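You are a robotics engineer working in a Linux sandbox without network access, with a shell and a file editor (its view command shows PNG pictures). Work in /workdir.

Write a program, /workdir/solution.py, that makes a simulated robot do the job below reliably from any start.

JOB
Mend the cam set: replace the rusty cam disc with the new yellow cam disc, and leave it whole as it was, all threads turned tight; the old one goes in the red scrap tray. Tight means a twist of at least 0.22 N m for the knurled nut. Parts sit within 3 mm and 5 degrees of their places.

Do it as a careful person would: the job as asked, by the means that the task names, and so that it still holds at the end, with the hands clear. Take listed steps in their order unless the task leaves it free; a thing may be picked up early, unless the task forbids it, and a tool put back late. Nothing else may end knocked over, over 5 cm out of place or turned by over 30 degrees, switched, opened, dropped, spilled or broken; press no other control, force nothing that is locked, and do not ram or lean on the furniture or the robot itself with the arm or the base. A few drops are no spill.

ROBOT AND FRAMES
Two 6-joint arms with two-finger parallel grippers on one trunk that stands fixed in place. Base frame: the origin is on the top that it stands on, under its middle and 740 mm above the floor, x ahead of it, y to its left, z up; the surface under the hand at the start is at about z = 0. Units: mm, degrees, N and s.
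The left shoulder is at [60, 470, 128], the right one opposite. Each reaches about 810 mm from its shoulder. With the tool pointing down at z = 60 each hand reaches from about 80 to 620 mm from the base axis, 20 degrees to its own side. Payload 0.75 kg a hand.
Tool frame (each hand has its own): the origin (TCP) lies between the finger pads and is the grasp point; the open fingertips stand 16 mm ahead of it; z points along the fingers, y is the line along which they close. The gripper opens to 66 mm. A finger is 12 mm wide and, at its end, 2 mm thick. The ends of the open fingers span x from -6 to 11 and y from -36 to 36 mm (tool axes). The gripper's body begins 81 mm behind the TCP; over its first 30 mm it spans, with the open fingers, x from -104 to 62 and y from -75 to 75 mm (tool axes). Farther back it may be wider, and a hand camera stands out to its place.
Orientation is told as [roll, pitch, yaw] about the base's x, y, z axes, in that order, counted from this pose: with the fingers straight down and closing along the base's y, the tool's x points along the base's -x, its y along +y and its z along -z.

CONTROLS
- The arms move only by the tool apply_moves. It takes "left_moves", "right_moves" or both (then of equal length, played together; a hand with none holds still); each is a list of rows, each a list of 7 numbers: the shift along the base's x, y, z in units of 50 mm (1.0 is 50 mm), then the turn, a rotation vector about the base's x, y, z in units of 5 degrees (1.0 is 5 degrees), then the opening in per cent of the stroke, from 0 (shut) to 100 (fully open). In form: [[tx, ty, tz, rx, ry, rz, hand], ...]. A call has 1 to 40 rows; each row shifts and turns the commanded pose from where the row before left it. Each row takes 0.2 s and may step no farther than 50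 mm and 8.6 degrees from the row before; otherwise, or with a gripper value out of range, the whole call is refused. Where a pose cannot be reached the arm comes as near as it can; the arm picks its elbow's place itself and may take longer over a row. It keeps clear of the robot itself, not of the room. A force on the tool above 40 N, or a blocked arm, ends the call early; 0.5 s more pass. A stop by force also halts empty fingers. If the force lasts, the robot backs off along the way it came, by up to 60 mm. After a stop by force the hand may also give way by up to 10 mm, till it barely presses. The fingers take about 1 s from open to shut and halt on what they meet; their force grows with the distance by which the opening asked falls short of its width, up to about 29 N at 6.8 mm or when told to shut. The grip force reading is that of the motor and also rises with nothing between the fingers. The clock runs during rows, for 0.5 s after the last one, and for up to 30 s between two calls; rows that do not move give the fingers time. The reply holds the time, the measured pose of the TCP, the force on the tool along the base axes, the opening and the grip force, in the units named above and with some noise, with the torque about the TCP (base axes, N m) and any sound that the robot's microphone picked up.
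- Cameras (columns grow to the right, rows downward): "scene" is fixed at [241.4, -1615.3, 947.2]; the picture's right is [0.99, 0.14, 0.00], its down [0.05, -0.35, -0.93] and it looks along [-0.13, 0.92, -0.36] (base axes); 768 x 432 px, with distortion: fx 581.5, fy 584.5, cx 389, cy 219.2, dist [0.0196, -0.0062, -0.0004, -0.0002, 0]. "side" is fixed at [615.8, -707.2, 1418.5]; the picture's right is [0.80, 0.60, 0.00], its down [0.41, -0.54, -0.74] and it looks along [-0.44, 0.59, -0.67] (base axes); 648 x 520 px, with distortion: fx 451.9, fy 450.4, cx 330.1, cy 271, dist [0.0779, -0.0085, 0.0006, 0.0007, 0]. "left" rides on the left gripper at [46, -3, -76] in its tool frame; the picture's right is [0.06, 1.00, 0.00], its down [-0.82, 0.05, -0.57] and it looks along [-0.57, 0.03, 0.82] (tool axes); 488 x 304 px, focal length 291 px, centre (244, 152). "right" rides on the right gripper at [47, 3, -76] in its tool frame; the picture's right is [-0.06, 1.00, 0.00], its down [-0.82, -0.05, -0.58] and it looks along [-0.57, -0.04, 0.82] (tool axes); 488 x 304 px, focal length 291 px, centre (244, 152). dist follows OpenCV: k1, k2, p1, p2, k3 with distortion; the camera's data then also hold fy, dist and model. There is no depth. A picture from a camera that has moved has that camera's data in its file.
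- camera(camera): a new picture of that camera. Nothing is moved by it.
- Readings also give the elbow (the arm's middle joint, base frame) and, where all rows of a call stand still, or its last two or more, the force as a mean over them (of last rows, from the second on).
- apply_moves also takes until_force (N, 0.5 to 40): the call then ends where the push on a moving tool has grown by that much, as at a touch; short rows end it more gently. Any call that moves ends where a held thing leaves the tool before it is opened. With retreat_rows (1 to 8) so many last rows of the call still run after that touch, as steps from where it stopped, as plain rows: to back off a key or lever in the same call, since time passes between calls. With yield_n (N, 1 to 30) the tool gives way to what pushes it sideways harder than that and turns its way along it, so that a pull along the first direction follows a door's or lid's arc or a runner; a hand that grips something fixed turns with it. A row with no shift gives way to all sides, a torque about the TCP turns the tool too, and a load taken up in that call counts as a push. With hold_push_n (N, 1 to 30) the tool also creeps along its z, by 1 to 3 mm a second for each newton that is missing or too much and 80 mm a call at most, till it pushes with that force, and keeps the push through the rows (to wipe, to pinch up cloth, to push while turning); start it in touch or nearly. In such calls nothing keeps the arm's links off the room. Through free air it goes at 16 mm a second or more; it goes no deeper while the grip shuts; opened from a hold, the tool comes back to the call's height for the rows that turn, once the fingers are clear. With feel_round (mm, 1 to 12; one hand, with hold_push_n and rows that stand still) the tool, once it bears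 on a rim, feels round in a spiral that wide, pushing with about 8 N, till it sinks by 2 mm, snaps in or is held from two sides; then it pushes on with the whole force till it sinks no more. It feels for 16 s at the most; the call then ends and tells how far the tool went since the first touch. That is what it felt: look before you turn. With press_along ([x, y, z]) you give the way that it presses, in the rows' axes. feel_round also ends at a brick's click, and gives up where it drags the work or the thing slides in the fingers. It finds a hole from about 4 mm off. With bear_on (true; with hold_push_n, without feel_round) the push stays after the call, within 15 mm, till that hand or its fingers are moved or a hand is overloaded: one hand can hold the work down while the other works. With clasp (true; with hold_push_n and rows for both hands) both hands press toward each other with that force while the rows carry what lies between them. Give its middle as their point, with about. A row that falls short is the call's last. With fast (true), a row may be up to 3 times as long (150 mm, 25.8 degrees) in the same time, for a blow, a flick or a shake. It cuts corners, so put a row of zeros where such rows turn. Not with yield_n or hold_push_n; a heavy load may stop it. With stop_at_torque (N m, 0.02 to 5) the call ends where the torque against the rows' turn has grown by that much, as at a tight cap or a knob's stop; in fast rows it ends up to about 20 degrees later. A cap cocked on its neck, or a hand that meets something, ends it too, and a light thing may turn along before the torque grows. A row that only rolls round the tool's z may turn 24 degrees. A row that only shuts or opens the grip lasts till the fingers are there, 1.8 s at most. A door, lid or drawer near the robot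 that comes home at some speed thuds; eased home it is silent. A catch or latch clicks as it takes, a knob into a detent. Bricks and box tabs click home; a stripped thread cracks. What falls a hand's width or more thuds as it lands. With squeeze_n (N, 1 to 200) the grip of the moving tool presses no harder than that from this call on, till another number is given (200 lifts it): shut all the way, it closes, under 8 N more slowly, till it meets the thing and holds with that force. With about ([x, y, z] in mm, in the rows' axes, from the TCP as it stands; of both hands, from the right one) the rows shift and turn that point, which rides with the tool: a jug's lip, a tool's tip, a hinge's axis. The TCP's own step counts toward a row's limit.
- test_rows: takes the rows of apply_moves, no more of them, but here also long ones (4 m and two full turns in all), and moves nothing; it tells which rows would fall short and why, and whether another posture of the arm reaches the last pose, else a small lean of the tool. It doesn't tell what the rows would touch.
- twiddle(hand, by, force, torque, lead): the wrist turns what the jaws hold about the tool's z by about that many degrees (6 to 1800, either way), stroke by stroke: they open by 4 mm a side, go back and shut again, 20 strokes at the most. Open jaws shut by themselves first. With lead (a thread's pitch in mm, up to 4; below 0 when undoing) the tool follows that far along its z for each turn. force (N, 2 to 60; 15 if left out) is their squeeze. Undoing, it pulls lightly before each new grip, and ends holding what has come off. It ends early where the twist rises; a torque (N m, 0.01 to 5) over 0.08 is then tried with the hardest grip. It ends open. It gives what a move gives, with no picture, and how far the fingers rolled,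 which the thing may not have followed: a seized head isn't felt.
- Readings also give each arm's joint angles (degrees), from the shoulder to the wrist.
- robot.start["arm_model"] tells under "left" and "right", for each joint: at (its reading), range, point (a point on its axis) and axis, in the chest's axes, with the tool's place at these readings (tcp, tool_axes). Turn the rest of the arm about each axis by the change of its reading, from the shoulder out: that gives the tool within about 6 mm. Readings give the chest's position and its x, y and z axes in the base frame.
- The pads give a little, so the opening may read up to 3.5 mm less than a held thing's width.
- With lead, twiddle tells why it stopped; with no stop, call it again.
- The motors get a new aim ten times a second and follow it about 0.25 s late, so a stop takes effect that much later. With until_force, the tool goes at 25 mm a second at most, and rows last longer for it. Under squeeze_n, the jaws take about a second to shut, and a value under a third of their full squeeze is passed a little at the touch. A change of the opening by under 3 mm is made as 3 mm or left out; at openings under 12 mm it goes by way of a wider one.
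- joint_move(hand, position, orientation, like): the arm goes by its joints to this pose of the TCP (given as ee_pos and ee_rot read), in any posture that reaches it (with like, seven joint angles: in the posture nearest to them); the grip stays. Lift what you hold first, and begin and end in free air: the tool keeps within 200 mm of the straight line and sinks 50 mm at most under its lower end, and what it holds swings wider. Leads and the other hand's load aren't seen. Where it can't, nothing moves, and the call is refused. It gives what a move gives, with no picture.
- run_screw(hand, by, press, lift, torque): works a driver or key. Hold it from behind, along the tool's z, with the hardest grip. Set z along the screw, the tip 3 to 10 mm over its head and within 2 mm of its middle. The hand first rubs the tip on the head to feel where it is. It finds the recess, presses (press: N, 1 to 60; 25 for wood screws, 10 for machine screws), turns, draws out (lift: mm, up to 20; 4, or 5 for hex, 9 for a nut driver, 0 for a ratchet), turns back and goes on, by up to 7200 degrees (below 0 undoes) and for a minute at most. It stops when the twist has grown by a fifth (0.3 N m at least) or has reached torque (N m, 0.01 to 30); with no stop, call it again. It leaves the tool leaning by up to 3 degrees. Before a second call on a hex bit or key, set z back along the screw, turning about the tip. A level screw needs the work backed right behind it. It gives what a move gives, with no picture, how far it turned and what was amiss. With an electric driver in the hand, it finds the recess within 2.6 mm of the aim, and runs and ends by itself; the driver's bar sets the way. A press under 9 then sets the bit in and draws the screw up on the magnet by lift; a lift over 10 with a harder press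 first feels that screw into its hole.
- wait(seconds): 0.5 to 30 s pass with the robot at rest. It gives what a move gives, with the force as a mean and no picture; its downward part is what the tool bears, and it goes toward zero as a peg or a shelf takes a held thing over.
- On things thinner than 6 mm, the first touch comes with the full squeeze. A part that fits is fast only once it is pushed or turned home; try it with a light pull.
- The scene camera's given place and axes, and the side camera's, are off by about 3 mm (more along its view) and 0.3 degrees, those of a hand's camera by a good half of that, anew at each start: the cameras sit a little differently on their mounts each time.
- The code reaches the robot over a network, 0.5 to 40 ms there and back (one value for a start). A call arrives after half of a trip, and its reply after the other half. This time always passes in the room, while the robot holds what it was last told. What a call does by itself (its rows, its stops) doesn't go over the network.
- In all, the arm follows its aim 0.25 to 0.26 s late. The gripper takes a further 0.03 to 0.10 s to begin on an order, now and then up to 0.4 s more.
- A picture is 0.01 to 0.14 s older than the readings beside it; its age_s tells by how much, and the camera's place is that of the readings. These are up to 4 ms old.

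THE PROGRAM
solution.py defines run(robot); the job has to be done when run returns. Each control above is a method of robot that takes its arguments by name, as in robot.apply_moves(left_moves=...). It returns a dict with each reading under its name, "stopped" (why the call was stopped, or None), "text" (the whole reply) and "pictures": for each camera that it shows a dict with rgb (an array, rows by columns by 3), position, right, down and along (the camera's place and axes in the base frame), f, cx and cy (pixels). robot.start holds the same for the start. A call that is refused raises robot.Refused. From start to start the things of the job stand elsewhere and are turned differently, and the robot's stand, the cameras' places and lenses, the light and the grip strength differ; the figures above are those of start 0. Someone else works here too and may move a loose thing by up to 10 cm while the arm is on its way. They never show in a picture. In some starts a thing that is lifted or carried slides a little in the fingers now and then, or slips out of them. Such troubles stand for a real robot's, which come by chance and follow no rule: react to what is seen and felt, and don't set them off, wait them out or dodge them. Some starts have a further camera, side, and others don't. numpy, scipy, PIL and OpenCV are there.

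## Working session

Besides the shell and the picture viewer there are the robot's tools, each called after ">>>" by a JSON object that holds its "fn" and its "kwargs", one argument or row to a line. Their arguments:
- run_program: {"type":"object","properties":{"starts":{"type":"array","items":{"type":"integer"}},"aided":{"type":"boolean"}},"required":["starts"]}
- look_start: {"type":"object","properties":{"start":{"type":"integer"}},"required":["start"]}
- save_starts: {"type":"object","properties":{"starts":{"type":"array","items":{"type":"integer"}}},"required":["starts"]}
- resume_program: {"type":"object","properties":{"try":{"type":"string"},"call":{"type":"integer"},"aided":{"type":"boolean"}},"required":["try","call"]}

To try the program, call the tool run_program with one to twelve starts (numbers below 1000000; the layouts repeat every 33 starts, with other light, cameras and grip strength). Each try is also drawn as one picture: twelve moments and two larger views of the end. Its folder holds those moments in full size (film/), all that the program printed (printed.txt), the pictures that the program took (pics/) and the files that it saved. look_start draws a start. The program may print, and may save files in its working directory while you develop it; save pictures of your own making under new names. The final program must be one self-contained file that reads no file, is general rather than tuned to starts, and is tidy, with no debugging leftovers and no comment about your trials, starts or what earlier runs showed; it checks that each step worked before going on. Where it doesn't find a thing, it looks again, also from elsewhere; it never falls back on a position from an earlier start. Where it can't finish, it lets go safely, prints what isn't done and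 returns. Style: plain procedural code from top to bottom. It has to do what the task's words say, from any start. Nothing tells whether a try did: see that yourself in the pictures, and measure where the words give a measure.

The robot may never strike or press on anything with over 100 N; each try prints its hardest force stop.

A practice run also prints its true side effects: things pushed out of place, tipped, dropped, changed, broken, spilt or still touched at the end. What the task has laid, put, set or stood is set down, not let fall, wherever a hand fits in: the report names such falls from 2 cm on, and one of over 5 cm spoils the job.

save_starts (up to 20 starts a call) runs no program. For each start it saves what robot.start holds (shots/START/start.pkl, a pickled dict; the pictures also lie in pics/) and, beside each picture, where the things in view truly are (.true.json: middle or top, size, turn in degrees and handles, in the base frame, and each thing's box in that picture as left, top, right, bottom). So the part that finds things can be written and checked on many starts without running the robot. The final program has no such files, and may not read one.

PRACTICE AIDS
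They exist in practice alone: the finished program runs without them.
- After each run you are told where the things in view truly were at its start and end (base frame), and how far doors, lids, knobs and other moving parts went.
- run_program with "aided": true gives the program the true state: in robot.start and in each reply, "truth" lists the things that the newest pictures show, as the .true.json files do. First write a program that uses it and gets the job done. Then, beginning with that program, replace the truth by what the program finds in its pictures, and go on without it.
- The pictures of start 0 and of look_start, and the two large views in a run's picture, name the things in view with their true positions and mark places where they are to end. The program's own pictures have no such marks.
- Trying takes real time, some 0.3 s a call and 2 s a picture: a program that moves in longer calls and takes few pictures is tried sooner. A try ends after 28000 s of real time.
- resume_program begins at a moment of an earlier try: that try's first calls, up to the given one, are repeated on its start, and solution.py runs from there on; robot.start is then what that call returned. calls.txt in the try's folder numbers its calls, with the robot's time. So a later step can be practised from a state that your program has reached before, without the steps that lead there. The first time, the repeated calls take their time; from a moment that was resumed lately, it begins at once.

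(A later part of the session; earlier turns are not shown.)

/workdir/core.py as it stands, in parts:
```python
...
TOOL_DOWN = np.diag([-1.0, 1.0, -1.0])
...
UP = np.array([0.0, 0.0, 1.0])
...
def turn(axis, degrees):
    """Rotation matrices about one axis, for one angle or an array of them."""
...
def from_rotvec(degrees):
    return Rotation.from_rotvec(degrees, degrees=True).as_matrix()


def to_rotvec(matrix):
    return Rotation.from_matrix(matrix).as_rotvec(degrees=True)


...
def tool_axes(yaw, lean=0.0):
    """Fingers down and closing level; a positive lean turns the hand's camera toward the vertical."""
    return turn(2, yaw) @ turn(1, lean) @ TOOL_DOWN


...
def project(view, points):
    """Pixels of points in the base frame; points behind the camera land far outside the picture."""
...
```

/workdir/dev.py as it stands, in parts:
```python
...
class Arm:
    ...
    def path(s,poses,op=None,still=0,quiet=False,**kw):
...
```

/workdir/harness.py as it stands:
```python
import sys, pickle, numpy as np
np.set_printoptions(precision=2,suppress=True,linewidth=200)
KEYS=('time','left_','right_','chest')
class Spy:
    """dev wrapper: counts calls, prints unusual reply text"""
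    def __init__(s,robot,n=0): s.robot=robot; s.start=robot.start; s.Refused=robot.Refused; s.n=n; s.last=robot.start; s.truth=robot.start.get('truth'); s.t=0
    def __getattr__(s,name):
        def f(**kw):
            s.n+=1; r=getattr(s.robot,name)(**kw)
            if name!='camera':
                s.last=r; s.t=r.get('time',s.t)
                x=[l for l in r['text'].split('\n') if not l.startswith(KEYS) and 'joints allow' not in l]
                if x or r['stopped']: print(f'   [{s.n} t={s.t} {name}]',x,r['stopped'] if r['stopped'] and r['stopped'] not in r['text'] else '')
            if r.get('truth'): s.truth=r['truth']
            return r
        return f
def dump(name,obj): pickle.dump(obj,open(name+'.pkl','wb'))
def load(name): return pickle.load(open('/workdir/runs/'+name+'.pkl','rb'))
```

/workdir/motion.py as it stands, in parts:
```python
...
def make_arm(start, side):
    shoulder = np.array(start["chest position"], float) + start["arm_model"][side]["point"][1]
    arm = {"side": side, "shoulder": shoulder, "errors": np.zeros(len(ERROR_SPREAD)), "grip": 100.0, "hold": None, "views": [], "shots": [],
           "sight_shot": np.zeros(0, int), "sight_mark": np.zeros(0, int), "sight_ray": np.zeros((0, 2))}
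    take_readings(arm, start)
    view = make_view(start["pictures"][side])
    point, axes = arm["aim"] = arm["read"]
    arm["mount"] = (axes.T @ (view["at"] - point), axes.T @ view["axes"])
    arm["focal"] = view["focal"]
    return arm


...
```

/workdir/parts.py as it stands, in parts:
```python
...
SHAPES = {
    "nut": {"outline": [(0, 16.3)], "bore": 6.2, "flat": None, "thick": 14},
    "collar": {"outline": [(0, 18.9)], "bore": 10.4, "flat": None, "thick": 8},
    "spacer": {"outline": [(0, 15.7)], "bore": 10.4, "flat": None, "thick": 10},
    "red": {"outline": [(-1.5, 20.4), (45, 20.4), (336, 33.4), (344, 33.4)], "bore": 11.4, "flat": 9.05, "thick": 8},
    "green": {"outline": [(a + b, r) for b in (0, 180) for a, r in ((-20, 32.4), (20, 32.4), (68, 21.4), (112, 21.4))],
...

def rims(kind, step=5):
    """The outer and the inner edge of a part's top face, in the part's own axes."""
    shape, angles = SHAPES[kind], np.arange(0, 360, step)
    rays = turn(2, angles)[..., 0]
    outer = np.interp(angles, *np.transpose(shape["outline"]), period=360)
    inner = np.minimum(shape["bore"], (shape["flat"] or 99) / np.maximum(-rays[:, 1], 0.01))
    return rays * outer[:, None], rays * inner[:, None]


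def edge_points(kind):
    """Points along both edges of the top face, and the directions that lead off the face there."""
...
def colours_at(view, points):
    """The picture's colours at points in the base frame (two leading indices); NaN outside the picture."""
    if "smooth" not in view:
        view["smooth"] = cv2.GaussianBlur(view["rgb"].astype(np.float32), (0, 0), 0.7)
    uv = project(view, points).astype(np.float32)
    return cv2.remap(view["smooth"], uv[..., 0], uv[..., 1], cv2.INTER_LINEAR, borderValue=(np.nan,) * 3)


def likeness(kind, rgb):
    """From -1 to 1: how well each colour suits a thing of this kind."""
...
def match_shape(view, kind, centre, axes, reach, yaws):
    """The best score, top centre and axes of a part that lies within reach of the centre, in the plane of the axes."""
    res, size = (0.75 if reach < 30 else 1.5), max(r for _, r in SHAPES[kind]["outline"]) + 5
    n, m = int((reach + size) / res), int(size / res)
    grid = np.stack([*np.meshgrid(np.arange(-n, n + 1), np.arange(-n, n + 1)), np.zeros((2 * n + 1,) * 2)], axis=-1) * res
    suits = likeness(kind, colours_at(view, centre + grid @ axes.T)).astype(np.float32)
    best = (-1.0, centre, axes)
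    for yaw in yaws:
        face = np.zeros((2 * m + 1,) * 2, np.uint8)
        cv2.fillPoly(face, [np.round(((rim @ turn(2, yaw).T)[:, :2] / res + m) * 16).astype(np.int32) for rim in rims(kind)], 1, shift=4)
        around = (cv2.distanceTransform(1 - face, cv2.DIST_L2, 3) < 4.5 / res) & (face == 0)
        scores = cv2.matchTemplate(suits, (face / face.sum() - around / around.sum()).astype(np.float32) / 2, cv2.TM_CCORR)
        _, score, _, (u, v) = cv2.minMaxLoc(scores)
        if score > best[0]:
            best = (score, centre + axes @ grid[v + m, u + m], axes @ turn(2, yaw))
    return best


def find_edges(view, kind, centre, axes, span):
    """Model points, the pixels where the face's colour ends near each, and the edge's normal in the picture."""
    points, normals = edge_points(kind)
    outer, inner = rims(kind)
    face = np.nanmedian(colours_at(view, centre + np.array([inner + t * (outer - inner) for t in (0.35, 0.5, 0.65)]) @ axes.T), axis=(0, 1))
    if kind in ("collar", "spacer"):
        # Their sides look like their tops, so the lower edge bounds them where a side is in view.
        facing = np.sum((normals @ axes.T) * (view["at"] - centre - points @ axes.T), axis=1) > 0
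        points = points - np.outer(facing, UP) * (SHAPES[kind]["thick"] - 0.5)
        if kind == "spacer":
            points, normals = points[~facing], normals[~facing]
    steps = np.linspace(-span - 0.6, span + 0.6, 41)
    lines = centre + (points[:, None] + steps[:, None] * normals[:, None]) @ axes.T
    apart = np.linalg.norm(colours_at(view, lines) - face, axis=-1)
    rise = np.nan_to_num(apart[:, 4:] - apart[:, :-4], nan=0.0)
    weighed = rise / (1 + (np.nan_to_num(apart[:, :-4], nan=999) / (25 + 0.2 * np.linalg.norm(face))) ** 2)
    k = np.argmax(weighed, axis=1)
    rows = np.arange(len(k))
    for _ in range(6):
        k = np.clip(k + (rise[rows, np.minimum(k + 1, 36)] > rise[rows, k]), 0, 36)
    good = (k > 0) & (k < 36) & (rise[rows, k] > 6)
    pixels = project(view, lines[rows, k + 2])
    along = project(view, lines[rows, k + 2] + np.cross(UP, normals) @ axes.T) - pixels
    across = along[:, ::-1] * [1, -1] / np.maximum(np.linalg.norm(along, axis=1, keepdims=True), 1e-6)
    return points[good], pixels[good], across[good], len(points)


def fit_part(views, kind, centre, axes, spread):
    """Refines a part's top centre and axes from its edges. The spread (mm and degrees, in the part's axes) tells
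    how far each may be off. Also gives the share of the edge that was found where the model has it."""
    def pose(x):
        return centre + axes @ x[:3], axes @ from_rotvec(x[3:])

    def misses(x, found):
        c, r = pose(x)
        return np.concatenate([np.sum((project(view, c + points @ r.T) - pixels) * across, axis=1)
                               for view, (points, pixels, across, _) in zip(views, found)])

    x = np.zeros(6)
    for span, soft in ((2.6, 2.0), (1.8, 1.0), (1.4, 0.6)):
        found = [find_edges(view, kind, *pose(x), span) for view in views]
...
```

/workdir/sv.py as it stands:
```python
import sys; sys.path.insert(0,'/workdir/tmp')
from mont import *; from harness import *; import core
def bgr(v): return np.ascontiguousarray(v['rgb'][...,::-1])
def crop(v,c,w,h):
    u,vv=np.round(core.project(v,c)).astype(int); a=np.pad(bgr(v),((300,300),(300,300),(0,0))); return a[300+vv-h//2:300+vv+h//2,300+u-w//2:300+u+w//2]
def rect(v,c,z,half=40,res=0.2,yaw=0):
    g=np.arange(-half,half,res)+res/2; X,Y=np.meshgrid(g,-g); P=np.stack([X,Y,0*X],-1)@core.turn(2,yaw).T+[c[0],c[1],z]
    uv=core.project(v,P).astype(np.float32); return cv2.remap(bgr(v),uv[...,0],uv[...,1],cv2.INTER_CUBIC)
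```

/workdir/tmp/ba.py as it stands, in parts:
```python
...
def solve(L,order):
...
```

```bash
cd /workdir && python3 - <<'EOF'
s=open('motion.py').read()
s=s.replace('''            arm["aim"] = arm["read"]
            return reply["stopped"]''','''            arm["aim"] = arm["read"]
            if "row's line" in reply["text"]:
                point, axes = min(batch, key=lambda aim: np.linalg.norm(aim[0] - arm["read"][0]))
                arm["aim"] = (np.r_[point[:2], arm["read"][0][2]], axes)
            return reply["stopped"]''')
open('motion.py','w').write(s)

s=open('parts.py').read()
s=s.replace('''

def rims(kind''','''# The pile from the top down, each part with the height of its seat; and the heights of the shaft's shoulder and tip.
PILE = [("knurled nut", "nut", 100), ("thrust collar", "collar", 92), ("red cam disc", "red", 84), ("upper spacer", "spacer", 74),
        ("green cam disc", "green", 66), ("lower spacer", "spacer", 56), ("rusty cam disc", "rusty", 48)]
SHOULDER, THREAD_TOP, PITCH = 98.0, 111.0, 1.5
MIRROR = np.diag([1.0, -1.0, 1.0])


def radius_of(kind):
    return max(r for _, r in SHAPES[kind]["outline"]) + 0.5


def rims(kind''',1)
s=s.replace('max(r for _, r in SHAPES[kind]["outline"]) + 5\n    n, m','radius_of(kind) + 4.5\n    n, m')
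i=s.index('def find_edges')
s=s[:i]+'''def find_edges(view, kind, centre, axes, span):
    """Model points, the pixels where the face's colour ends near each, and the edge's normal in the picture."""
    def tones(rgb):
        root = np.sqrt(np.maximum(rgb, 0) + 4)
        return 2.2 * root - 1.2 * root.mean(axis=-1, keepdims=True)

    points, normals = edge_points(kind)
    outer, inner = rims(kind)
    face = colours_at(view, centre + np.array([inner + t * (outer - inner) for t in (0.3, 0.55, 0.8)]) @ axes.T)
    suits = likeness(kind, face)
    face = tones(np.median(np.nan_to_num(face[suits >= min(np.percentile(suits, 85), 0.1)]), axis=0))
    if kind in ("collar", "spacer"):
        # Their sides look like their tops, so the top's edge shows only where no side is in view.
        hidden = np.sum((normals @ axes.T) * (view["at"] - centre - points @ axes.T), axis=1) < 8
        points, normals = points[hidden], normals[hidden]
    steps = np.linspace(-span - 0.6, span + 0.6, 41)
    lines = centre + (points[:, None] + steps[:, None] * normals[:, None]) @ axes.T
    apart = np.linalg.norm(tones(colours_at(view, lines)) - face, axis=-1)
    gain, before = np.nan_to_num(apart[:, 4:] - apart[:, :-4]), np.nan_to_num(apart[:, :-4], nan=99)
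    alike = 1.2 + 0.12 * np.linalg.norm(face)
    k, rows = np.argmax(gain / (1 + (before / alike) ** 2), axis=1), np.arange(len(points))
    for _ in range(6):
        k = k + (gain[rows, np.minimum(k + 1, 36)] > gain[rows, k])
    good = (k > 0) & (k < 36) & (gain[rows, k] > 0.14 * span) & (before[rows, np.maximum(k - 6, 0)] < 2.5 * alike)
    pixels = project(view, lines[rows, k + 2])
    along = project(view, lines[rows, k + 2] + np.cross(UP, normals) @ axes.T) - pixels
    across = along[:, ::-1] * [1, -1] / np.maximum(np.linalg.norm(along, axis=1, keepdims=True), 1e-6)
    return points[good], pixels[good], across[good], len(points)


def fit_part(views, kind, centre, axes, spread):
    """Refines a part's top centre and axes from its edges. The spread (mm and degrees, in the part's axes) tells
    how far each may be off. Also gives the share of the edge that was found where the model has it."""
    def pose(x):
        return centre + axes @ x[:3], axes @ from_rotvec(x[3:])

    def misses(x):
        c, r = pose(x)
        return np.concatenate([np.sum((project(view, c + points @ r.T) - pixels) * across, axis=1)
                               for view, (points, pixels, across, _) in zip(views, found)])

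    x = np.zeros(6)
    for span, soft in ((2.8, 5.0), (2.2, 2.5), (1.8, 1.2), (1.5, 0.8)):
        found = [find_edges(view, kind, *pose(x), span) for view in views]
        for _ in range(3):
            miss = misses(x)
            slope = np.stack([(misses(x + 0.01 * step) - miss) / 0.01 for step in np.eye(6)], axis=1)
            weight = 1 / (1 + (miss / soft) ** 2)
            prior = np.array(spread, float) ** -2
            x = x - np.linalg.solve(slope.T @ (slope * weight[:, None]) + np.diag(prior), slope.T @ (weight * miss) + prior * x)
    return *pose(x), np.sum(np.abs(misses(x)) < 1.3) / sum(f[3] for f in found)


def yaw_of(axes):
    return np.degrees(np.arctan2(axes[..., 1, 0], axes[..., 0, 0]))


def spot_part(view, kind, centre, axes, reach, swivel, spread):
    """A part's top centre, axes and edge share, sought within reach (mm) and swivel (degrees) of a guess, or None.
    The axes of a disc that lies face down are mirrored."""
    keyed, found = SHAPES[kind]["flat"] is not None, []
    for side in ([np.eye(3), MIRROR] if keyed and swivel >= 180 else [np.eye(3)]):
        score, c, r = match_shape(view, kind, centre, axes @ side, reach, np.arange(-swivel, swivel + 1, 6) if keyed else [0])
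        if score > 0.45:
            for half in ([0, 180] if kind == "green" and swivel >= 180 else [0]):
                found.append(fit_part([view], kind, c, r @ turn(2, half), [*spread[:5], spread[5] if keyed else 0.01]))
        if kind == "green":
            break
    found = [f for f in found if f[2] > 0.4]
    return max(found, key=lambda f: f[2]) if found else None


def holds_for(kind, leans):
    """Ways to grip a part: its top centre and axes in the tool's frame, the width between the fingers, and a cost."""
    shape, holds = SHAPES[kind], []
    outer = rims(kind, 2)[0]
    depth = shape["thick"] - {"nut": 3.5, "spacer": 2.8, "collar": 2.4}.get(kind, 1.8)
    tip = np.array([2.5 if shape["flat"] else 0.5, 0.0, 16.0])
    for angle in range(0, 360, 10):
        x, y, _ = (outer @ turn(2, angle)).T
        one, other, width = np.mean(x[y > y.max() - 0.25]), np.mean(x[y < y.min() + 0.25]), np.ptp(y) + 1
        if width < 60.5 and abs(one - other) < 5.5:
            for lean in leans:
                between = turn(2, angle) @ [(one + other) / 2, (y.max() + y.min()) / 2, 5 * np.sin(np.radians(-lean)) - depth]
                axes = tool_axes(angle, lean).T
                holds.append({"centre": tip - axes @ between, "axes": axes, "width": width, "cost": 2.5 * width - 1.5 * lean})
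    return holds


def tool_for(hold, centre, axes):
    """The tool's pose when the part in this hold has its top centre and axes there."""
    tool = axes @ np.swapaxes(hold["axes"], -1, -2)
    return centre - (tool @ hold["centre"][..., None])[..., 0], tool
'''
open('parts.py','w').write(s)
EOF
cat > tmp/tf.py <<'EOF'
import sys,time,warnings; sys.path.insert(0,'/workdir')
from sv import *; from parts import *
V={v['tag']:v for v in load('012_start0/views')}; V.update({v['tag']:v for v in load('011_start0/views') if 'collar' in v['tag']}); V.update({v['tag']:v for v in load('009_start0/views') if v['tag'] in('nut held','nut above','nut top')})
FLAT=[5,5,.05,.05,.05,10]
for name,kind,P in (('nut','nut',(230,-120)),('collar','collar',(190,-45)),('red','red',(275,-45)),('spacer1','spacer',(300,-130)),('green','green',(240,-205)),('rusty','rusty',(235,-300)),('yellow','yellow',(142,-287))):
    for t in ('top','above'):
        v=V.get(name+' '+t)
        if v is None: continue
        t0=time.time(); c,R,q=spot_part(v,kind,np.array([*P,SHAPES[kind]['thick']]),np.eye(3),60,180,FLAT); q2=fit_part([v],kind,c,R@MIRROR,FLAT)[2]
        print(name,t,c,'%.1f q %.2f mirror %.2f det %.0f t %.2f'%(yaw_of(R),q,q2,np.linalg.det(R),time.time()-t0))
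    for t in ('held','low'):
        v=V.get(name+' '+t)
        if v is None: continue
        p,T=v['tool']; R0=T@TOOL_DOWN; c0=p+T[:,2]*(16-SHAPES[kind]['thick'])
        c2,R2,q=spot_part(v,kind,c0,R0,10,12,[3,3,3,.7,6 if SHAPES[kind]['flat'] else 1.5,6]); print('   ',name,t,T.T@(c2-p),to_rotvec(R0.T@R2),'q %.2f'%q)
S=np.array([102.3,-116,0]); W=load('014_start0/views')
for v,(kind,seat) in zip([v for v in W if 'done' in v['tag']],(('yellow',48),('spacer',56),('green',66),('spacer',74),('red',84),('collar',92))):
    c=S+[0,0,seat+SHAPES[kind]['thick']]; r=spot_part(v,kind,c,turn(2,85),6,12,[1,1,3,1,1,6]); f=fit_part([v],kind,c,turn(2,85),[1,1,3,1,1,6]); g=fit_part([v],'spacer',S+[0,0,seat+SHAPES[kind]['thick']+10],turn(2,85),[1,1,3,1,1,6])
    print(v['tag'],r and (r[0]-c,round(yaw_of(r[1]),1),round(r[2],2)),'| direct',f[0]-c,round(f[2],2),'| absent spacer',round(g[2],2))
for k in ('red','green','yellow'): print(k,[(round(yaw_of(h['axes'].T@TOOL_DOWN)),round(h['width']),np.round(h['centre'][:2]).tolist()) for h in holds_for(k,[0])][:9])
EOF
python3 tmp/tf.py
```

```text
nut top [ 231.22 -119.58   14.  ] 0.0 q 0.68 mirror 0.67 det 1 t 0.02
nut above [ 231.74 -120.15   14.02] -0.0 q 0.71 mirror 0.69 det 1 t 0.02
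    nut held [1.33 0.1  4.8 ] [ 0.15 -1.83  0.  ] q 0.60
collar top [193.32 -37.07   7.99] -0.0 q 0.77 mirror 0.85 det 1 t 0.02
collar above [193.09 -37.74   8.  ] -0.0 q 0.80 mirror 0.77 det 1 t 0.01
    collar held [-5.63  0.49  9.49] [ 0.02 -1.93  0.  ] q 0.80
    collar low [-5.54  0.64  9.25] [-0.21 -1.63 -0.  ] q 0.75
red top [272.96 -43.83   8.  ] 89.3 q 1.00 mirror 0.26 det 1 t 0.07
red above [273.31 -44.03   8.  ] 88.6 q 1.00 mirror 0.29 det 1 t 0.07
    red held [-0.38  4.42  9.55] [0.12 0.65 4.24] q 0.99
    red low [-0.28  4.44  9.28] [-0.17  1.01  4.6 ] q 0.99
spacer1 top [ 301.72 -126.59   10.  ] 0.0 q 0.86 mirror 0.86 det 1 t 0.02
spacer1 above [ 301.82 -127.39   10.  ] 0.0 q 0.92 mirror 0.89 det 1 t 0.02
    spacer1 held [-0.21  0.44  8.79] [-0.34 -1.08 -0.  ] q 0.90
    spacer1 low [-0.11  0.4   8.31] [-0.24 -0.11  0.  ] q 0.87
green top [ 239.09 -204.78    7.99] 84.7 q 1.00 mirror 0.87 det 1 t 0.05
green above [ 239.08 -205.05    8.  ] 85.0 q 0.99 mirror 0.85 det 1 t 0.05
    green held [-0.63  0.39  9.02] [-0.21  0.34 -0.64] q 0.95
    green low [-0.63  0.42  9.04] [-0.02  0.17 -0.72] q 0.97
rusty top [ 234.99 -301.28    8.03] 84.5 q 0.74 mirror 0.67 det 1 t 0.07
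rusty above [ 235.12 -301.42    8.03] 85.3 q 0.85 mirror 0.68 det 1 t 0.07
    rusty held [2.94 0.32 6.1 ] [ 0.23  0.04 -0.11] q 0.72
    rusty low [2.97 0.34 5.79] [ 0.48  0.39 -0.3 ] q 0.81
yellow top [ 138.58 -281.67    7.98] -48.8 q 0.97 mirror 0.85 det 1 t 0.07
yellow done (array([ 0.55,  1.24, -3.04]), np.float64(85.0), np.float64(0.72)) | direct [ 0.56  1.15 -2.98] 0.7 | absent spacer 0.2
spacer done None | direct [-0.53 -0.74  2.35] 0.71 | absent spacer 0.7
green done (array([ 0.07,  0.78, -0.62]), np.float64(85.1), np.float64(0.74)) | direct [ 0.05  0.74 -0.57] 0.75 | absent spacer 0.19
spacer done (array([-0.36, -1.91,  4.44]), np.float64(85.0), np.float64(0.79)) | direct [-0.36 -1.81  4.12] 0.79 | absent spacer 0.78
red done (array([-0.43,  0.06,  0.04]), np.float64(84.3), np.float64(0.93)) | direct [-0.44  0.02  0.06] 0.94 | absent spacer 0.26
collar done (array([ 0.02,  0.82, -1.69]), np.float64(85.0), np.float64(0.76)) | direct [-0.06  0.44 -0.84] 0.77 | absent spacer 0.48
red [(0, 54, [3.0, 4.0]), (10, 55, [2.0, 4.0]), (20, 56, [2.0, 4.0]), (30, 57, [2.0, 4.0]), (40, 58, [2.0, 4.0]), (50, 59, [3.0, 4.0]), (60, 59, [2.0, 4.0]), (70, 60, [1.0, 4.0]), (80, 60, [-1.0, 4.0])]
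green [(0, 44, [2.0, 0.0]), (180, 44, [3.0, 0.0])]
yellow [(0, 52, [13.0, 0.0]), (10, 52, [12.0, 2.0]), (60, 59, [4.0, 6.0]), (70, 59, [3.0, 7.0]), (80, 59, [2.0, 7.0]), (90, 59, [3.0, 7.0]), (100, 59, [2.0, 7.0]), (110, 59, [2.0, 7.0]), (120, 59, [1.0, 6.0])]
```

```bash
cd /workdir && ls && wc -l core.py parts.py room.py motion.py survey.py harness.py && cat core.py
```

```text
__pycache__
core.py
dev.py
harness.py
motion.py
old
parts.py
pics
room.py
runs
shots
solution.py
spk.py
start0
survey.py
sv.py
tmp
xp.py
  239 core.py
  180 parts.py
   76 room.py
  154 motion.py
   99 survey.py
   18 harness.py
  766 total
import cv2
import numpy as np
from scipy.optimize import least_squares, minimize
from scipy.sparse.csgraph import dijkstra
from scipy.spatial import cKDTree
from scipy.spatial.transform import Rotation

# ---------------------------------------------------------------- arm geometry
UPPER_ARM, ELBOW_BEND, FOREARM, HAND = 305.94, 11.31, 300.0, 199.7
TOOL_DOWN = np.diag([-1.0, 1.0, -1.0])
LINK_TO_TOOL = np.array([[0.0, 0.0, 1.0], [0.0, 1.0, 0.0], [-1.0, 0.0, 0.0]])
UP = np.array([0.0, 0.0, 1.0])
# Spread of the unknown errors: joint zeros, sag, camera shift and turn, base tilt and height, link lengths.
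ERROR_SPREAD = np.array([0.5, 1, 1, 3, 3, 3] + [0.3, 0.3, 0.5, 0.5] + [2, 2, 2, 0.25, 0.25, 0.25] + [0.4, 0.4, 1.0] + [0.6, 0.6])


def turn(axis, degrees):
    """Rotation matrices about one axis, for one angle or an array of them."""
    c, s = np.cos(np.radians(degrees)), np.sin(np.radians(degrees))
    i, j = (axis + 1) % 3, (axis + 2) % 3
    m = np.zeros(np.shape(degrees) + (3, 3))
    m[..., axis, axis] = 1
    m[..., i, i] = m[..., j, j] = c
    m[..., j, i], m[..., i, j] = s, -s
    return m


def from_rotvec(degrees):
    return Rotation.from_rotvec(degrees, degrees=True).as_matrix()


def to_rotvec(matrix):
    return Rotation.from_matrix(matrix).as_rotvec(degrees=True)


def wrap(degrees):
    return (degrees + 180.0) % 360.0 - 180.0


def tool_axes(yaw, lean=0.0):
    """Fingers down and closing level; a positive lean turns the hand's camera toward the vertical."""
    return turn(2, yaw) @ turn(1, lean) @ TOOL_DOWN


def chain(shoulder, q, stretch=(0.0, 0.0)):
    """Elbow, wrist, tool point and tool axes at the joint angles q (last index: the six joints)."""
    q = np.asarray(q, float)
    swing = turn(2, q[..., 0])
    elbow = shoulder + (swing @ turn(1, q[..., 1] + ELBOW_BEND))[..., 2] * (UPPER_ARM + stretch[0])
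    fore = swing @ turn(1, q[..., 1] + q[..., 2] - 90)
    wrist = elbow + fore[..., 0] * (FOREARM + stretch[1])
    axes = fore @ turn(0, q[..., 3]) @ turn(1, q[..., 4]) @ turn(0, q[..., 5]) @ LINK_TO_TOOL
    return elbow, wrist, wrist + axes[..., 2] * HAND, axes


def joints(shoulder, point, axes):
    """Joint angles with the elbow up; a pose out of reach gives the stretched arm."""
    w = point - axes[..., 2] * HAND - shoulder
    d = np.linalg.norm(w, axis=-1)
    swing = np.degrees(np.arctan2(w[..., 1], w[..., 0]))
    inner = np.arccos(np.clip((UPPER_ARM ** 2 + d ** 2 - FOREARM ** 2) / (2 * UPPER_ARM * d), -1, 1))
    lift = np.degrees(np.arctan2(np.hypot(w[..., 0], w[..., 1]), w[..., 2]) - inner) - ELBOW_BEND
    fold = np.arccos(np.clip((UPPER_ARM ** 2 + FOREARM ** 2 - d ** 2) / (2 * UPPER_ARM * FOREARM), -1, 1))
    bend = 180 - np.degrees(fold) + ELBOW_BEND
    m = np.swapaxes(turn(2, swing) @ turn(1, lift + bend - 90), -1, -2) @ axes @ LINK_TO_TOOL.T
    wrist = [np.arctan2(m[..., 1, 0], -m[..., 2, 0]), np.arccos(np.clip(m[..., 0, 0], -1, 1)), np.arctan2(m[..., 0, 1], m[..., 0, 2])]
    return np.stack([swing, lift, bend, *np.degrees(wrist)], axis=-1)


def true_tool(arm, q, errors=None):
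    """Where the tool really is when the motors read q."""
    e = arm["errors"] if errors is None else errors
    q = np.asarray(q, float)
    elbow, wrist, point, axes = chain(arm["shoulder"], q)
    swing = turn(2, q[..., 0])
    fore = swing @ turn(1, q[..., 1] + q[..., 2] - 90)
    load = wrist + 80 * axes[..., 2]
    pivots = [(arm["shoulder"], swing[..., 1], 300), (elbow, swing[..., 1], 300), (wrist, fore[..., 0], 80),
              (wrist, (fore @ turn(0, q[..., 3]))[..., 1], 80)]
    real = q + e[:6]
    for k, (pivot, axis, lever) in enumerate(pivots):
        real[..., k + 1] += e[6 + k] * np.sum(np.cross(UP, load - pivot) * axis, axis=-1) / lever
    _, _, point, axes = chain(np.zeros(3), real, e[19:21])
    tilt = turn(0, e[16]) @ turn(1, e[17])
    return arm["shoulder"] + e[18] * UP + point @ tilt.T, tilt @ axes


def true_camera(arm, q, errors=None):
    e = arm["errors"] if errors is None else errors
    point, axes = true_tool(arm, q, e)
    return point + axes @ (arm["mount"][0] + e[10:13]), axes @ from_rotvec(e[13:16]) @ arm["mount"][1]


def motor_pose(arm, point, axes):
    """The pose that the motors have to read for the tool to be truly at the given one."""
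    p, r = np.array(point, float), np.array(axes, float)
    for _ in range(4):
        tp, tr = true_tool(arm, joints(arm["shoulder"], p, r))
        p, r = p + point - tp, axes @ np.swapaxes(tr, -1, -2) @ r
    return p, r


# ---------------------------------------------------------------- cameras
def make_view(picture):
    u, _, vt = np.linalg.svd(np.array([picture["right"], picture["down"], picture["along"]], float).T)
    return {"rgb": np.asarray(picture["rgb"]), "at": np.array(picture["position"], float), "axes": u @ vt,
            "focal": np.array([picture["f"], picture.get("fy", picture["f"])], float),
            "centre": np.array([picture["cx"], picture["cy"]], float), "dist": picture.get("dist")}


def project(view, points):
    """Pixels of points in the base frame; points behind the camera land far outside the picture."""
    c = (np.asarray(points, float) - view["at"]) @ view["axes"]
    xy = np.where(c[..., 2:] > 5, c[..., :2] / np.maximum(c[..., 2:], 5), 50.0)
    if view["dist"] is not None:
        k1, k2, p1, p2, k3 = view["dist"]
        x, y = xy[..., 0], xy[..., 1]
        r2 = np.minimum(x * x + y * y, 2.0)
        gain = 1 + r2 * (k1 + r2 * (k2 + r2 * k3))
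        xy = np.stack([x * gain + 2 * p1 * x * y + p2 * (r2 + 2 * x * x), y * gain + p1 * (r2 + 2 * y * y) + 2 * p2 * x * y], axis=-1)
    return xy * view["focal"] + view["centre"]


def on_plane(view, pixels, z=0.0):
    """Where the rays through pixels of a hand's camera meet the level plane at height z."""
    xy = (np.asarray(pixels, float) - view["centre"]) / view["focal"]
    rays = np.concatenate([xy, np.ones(xy.shape[:-1] + (1,))], axis=-1) @ view["axes"].T
    return view["at"] + rays * ((z - view["at"][2]) / np.minimum(rays[..., 2:], -0.02))


def table_mask(rgb):
    r, g, b = cv2.split(cv2.GaussianBlur(rgb.astype(np.float32), (0, 0), 1.2) + 2)
    return (g + b > 2.36 * r) & (np.abs(np.log(b / g)) < 0.22) & (g > 45)


# ---------------------------------------------------------------- calibration from the specks on the table
def find_specks(rgb):
    table = cv2.morphologyEx(table_mask(rgb).astype(np.uint8), cv2.MORPH_OPEN, np.ones((5, 5), np.uint8))
    _, labels, stats, _ = cv2.connectedComponentsWithStats(1 - table)
    table[stats[labels, cv2.CC_STAT_AREA] < 150] = 1
    inside = cv2.erode(table, np.ones((13, 13), np.uint8), borderValue=0) > 0
    if not inside.any():
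        return np.zeros((0, 2))
    light = np.log(rgb[..., 1].astype(np.float32) + rgb[..., 2] + 10)
    dark = cv2.GaussianBlur(light, (0, 0), 4.0) - cv2.GaussianBlur(light, (0, 0), 1.4)
    peaks = inside & (dark == cv2.dilate(dark, np.ones((9, 9), np.uint8))) & (dark > 6.5 * np.median(np.abs(dark[inside])))
    dv, du = np.mgrid[-5:6, -5:6]
    specks = []
    for v, u in zip(*np.nonzero(peaks)):
        d = dark[v - 5:v + 6, u - 5:u + 6]
        uu, vv = d[5, 7] + d[5, 3] - 2 * d[5, 5], d[7, 5] + d[3, 5] - 2 * d[5, 5]
        uv = (d[7, 7] + d[3, 3] - d[7, 3] - d[3, 7]) / 4
        if uu * vv - uv * uv > 0.17 * (uu + vv) ** 2:
            w = np.maximum(d - 0.35 * d[5, 5], 0)
            specks.append((u + np.sum(w * du) / w.sum(), v + np.sum(w * dv) / w.sum()))
    return np.array(specks).reshape(-1, 2)


def match_specks(view, specks, marks):
    """The number of the known mark behind each speck (-1: none), allowing for an error in the view's pose."""
    best = np.full(len(specks), -1)
    ground = on_plane(view, specks)
    pairs = np.array([(i, j) for i, near in enumerate(cKDTree(marks).query_ball_point(ground, 50)) for j in near])
    if len(pairs) < 6:
        return best
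    shifts = marks[pairs[:, 1]] - ground[pairs[:, 0]]
    gaps = np.linalg.norm(shifts[:, None] - shifts[None], axis=-1)

    def seen(x, points):
        return project(dict(view, at=view["at"] + x[:3], axes=from_rotvec(x[3:]) @ view["axes"]), points)

    for k in np.argsort(-np.exp(-gaps ** 2 / 18).sum(axis=1))[:12]:
        (i, j), x = pairs[gaps[k] < 4].T, np.zeros(6)
        for gate in (6, 4, 2.5, 1.5):
            if len(i) >= 3:
                x = least_squares(lambda x: np.r_[(seen(x, marks[j]) - specks[i]).ravel() / 0.7, x / [5, 5, 5, 2, 2, 2]],
                                  x, loss="soft_l1", max_nfev=8).x
                gap, j = cKDTree(seen(x, marks)).query(specks)
                i, j = np.nonzero(gap < gate)[0], j[gap < gate]
        if len(i) > np.sum(best >= 0):
            best[:] = -1
            best[i] = j
        if len(i) > max(10, 0.4 * len(specks)):
            break
    return best


def speck_misfit(arm, errors):
    """The marks that all sightings give under these errors, and each sighting's miss in pixels."""
    shot, mark, xy = arm["sight_shot"], arm["sight_mark"], arm["sight_ray"]
    at, axes = true_camera(arm, np.array(arm["shots"]), errors)
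    at, axes = at[shot], axes[shot]
    rays = axes[:, :, 0] * xy[:, :1] + axes[:, :, 1] * xy[:, 1:] + axes[:, :, 2]
    depth = -at[:, 2] / rays[:, 2]
    ground = at + rays * depth[:, None]
    weight = depth ** -3.0
    marks = np.stack([np.bincount(mark, weight * ground[:, k]) for k in range(3)], axis=1) / np.bincount(mark, weight)[:, None]
    c = np.einsum("ni,nij->nj", marks[mark] - at, axes)
    return marks, (c[:, :2] / c[:, 2:] - xy) * arm["focal"]


def learn_from(arm, view):
    """Adds a picture's specks to the arm's map of the table and refits the arm's errors. Tells if it could."""
    specks = find_specks(view["rgb"])
    specks = specks[np.linalg.norm(on_plane(view, specks) - view["at"], axis=1) < 600]
    if len(specks) < 8:
        return False
    marks = speck_misfit(arm, arm["errors"])[0] if arm["shots"] else np.zeros((0, 3))
    numbers = match_specks(view, specks, marks) if arm["shots"] else np.full(len(specks), -1)
    if arm["shots"] and np.sum(numbers >= 0) < 8:
        return False
    numbers[numbers < 0] = len(marks) + np.arange(np.sum(numbers < 0))
    arm["sight_shot"] = np.r_[arm["sight_shot"], np.full(len(specks), len(arm["shots"]))]
    arm["sight_mark"] = np.r_[arm["sight_mark"], numbers]
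    arm["sight_ray"] = np.vstack([arm["sight_ray"], (specks - view["centre"]) / view["focal"]])
    arm["shots"].append(view["q"])

    def misfit(errors, soft):
        miss = speck_misfit(arm, errors)[1] / 0.6
        miss /= (1 + np.sum(miss ** 2, axis=1, keepdims=True) / soft ** 2) ** 0.25
        return np.r_[miss.ravel(), errors / ERROR_SPREAD]

    for soft in (10, 1):
        arm["errors"] = least_squares(misfit, arm["errors"], args=(soft,), x_scale=ERROR_SPREAD, max_nfev=6).x
    return True


def place_view(arm, view):
    """Gives a picture of the arm's camera its true pose, by what is known of the arm's errors now."""
    view["at"], view["axes"] = true_camera(arm, view["q"])
    view["tool"] = true_tool(arm, view["q"])
    return view


def look(robot, arm):
    view = make_view(robot.camera(camera=arm["side"])["pictures"][arm["side"]])
    axes = view["axes"] @ arm["mount"][1].T
    view["q"] = joints(arm["shoulder"], view["at"] - axes @ arm["mount"][0], axes)
    return place_view(arm, view)
```

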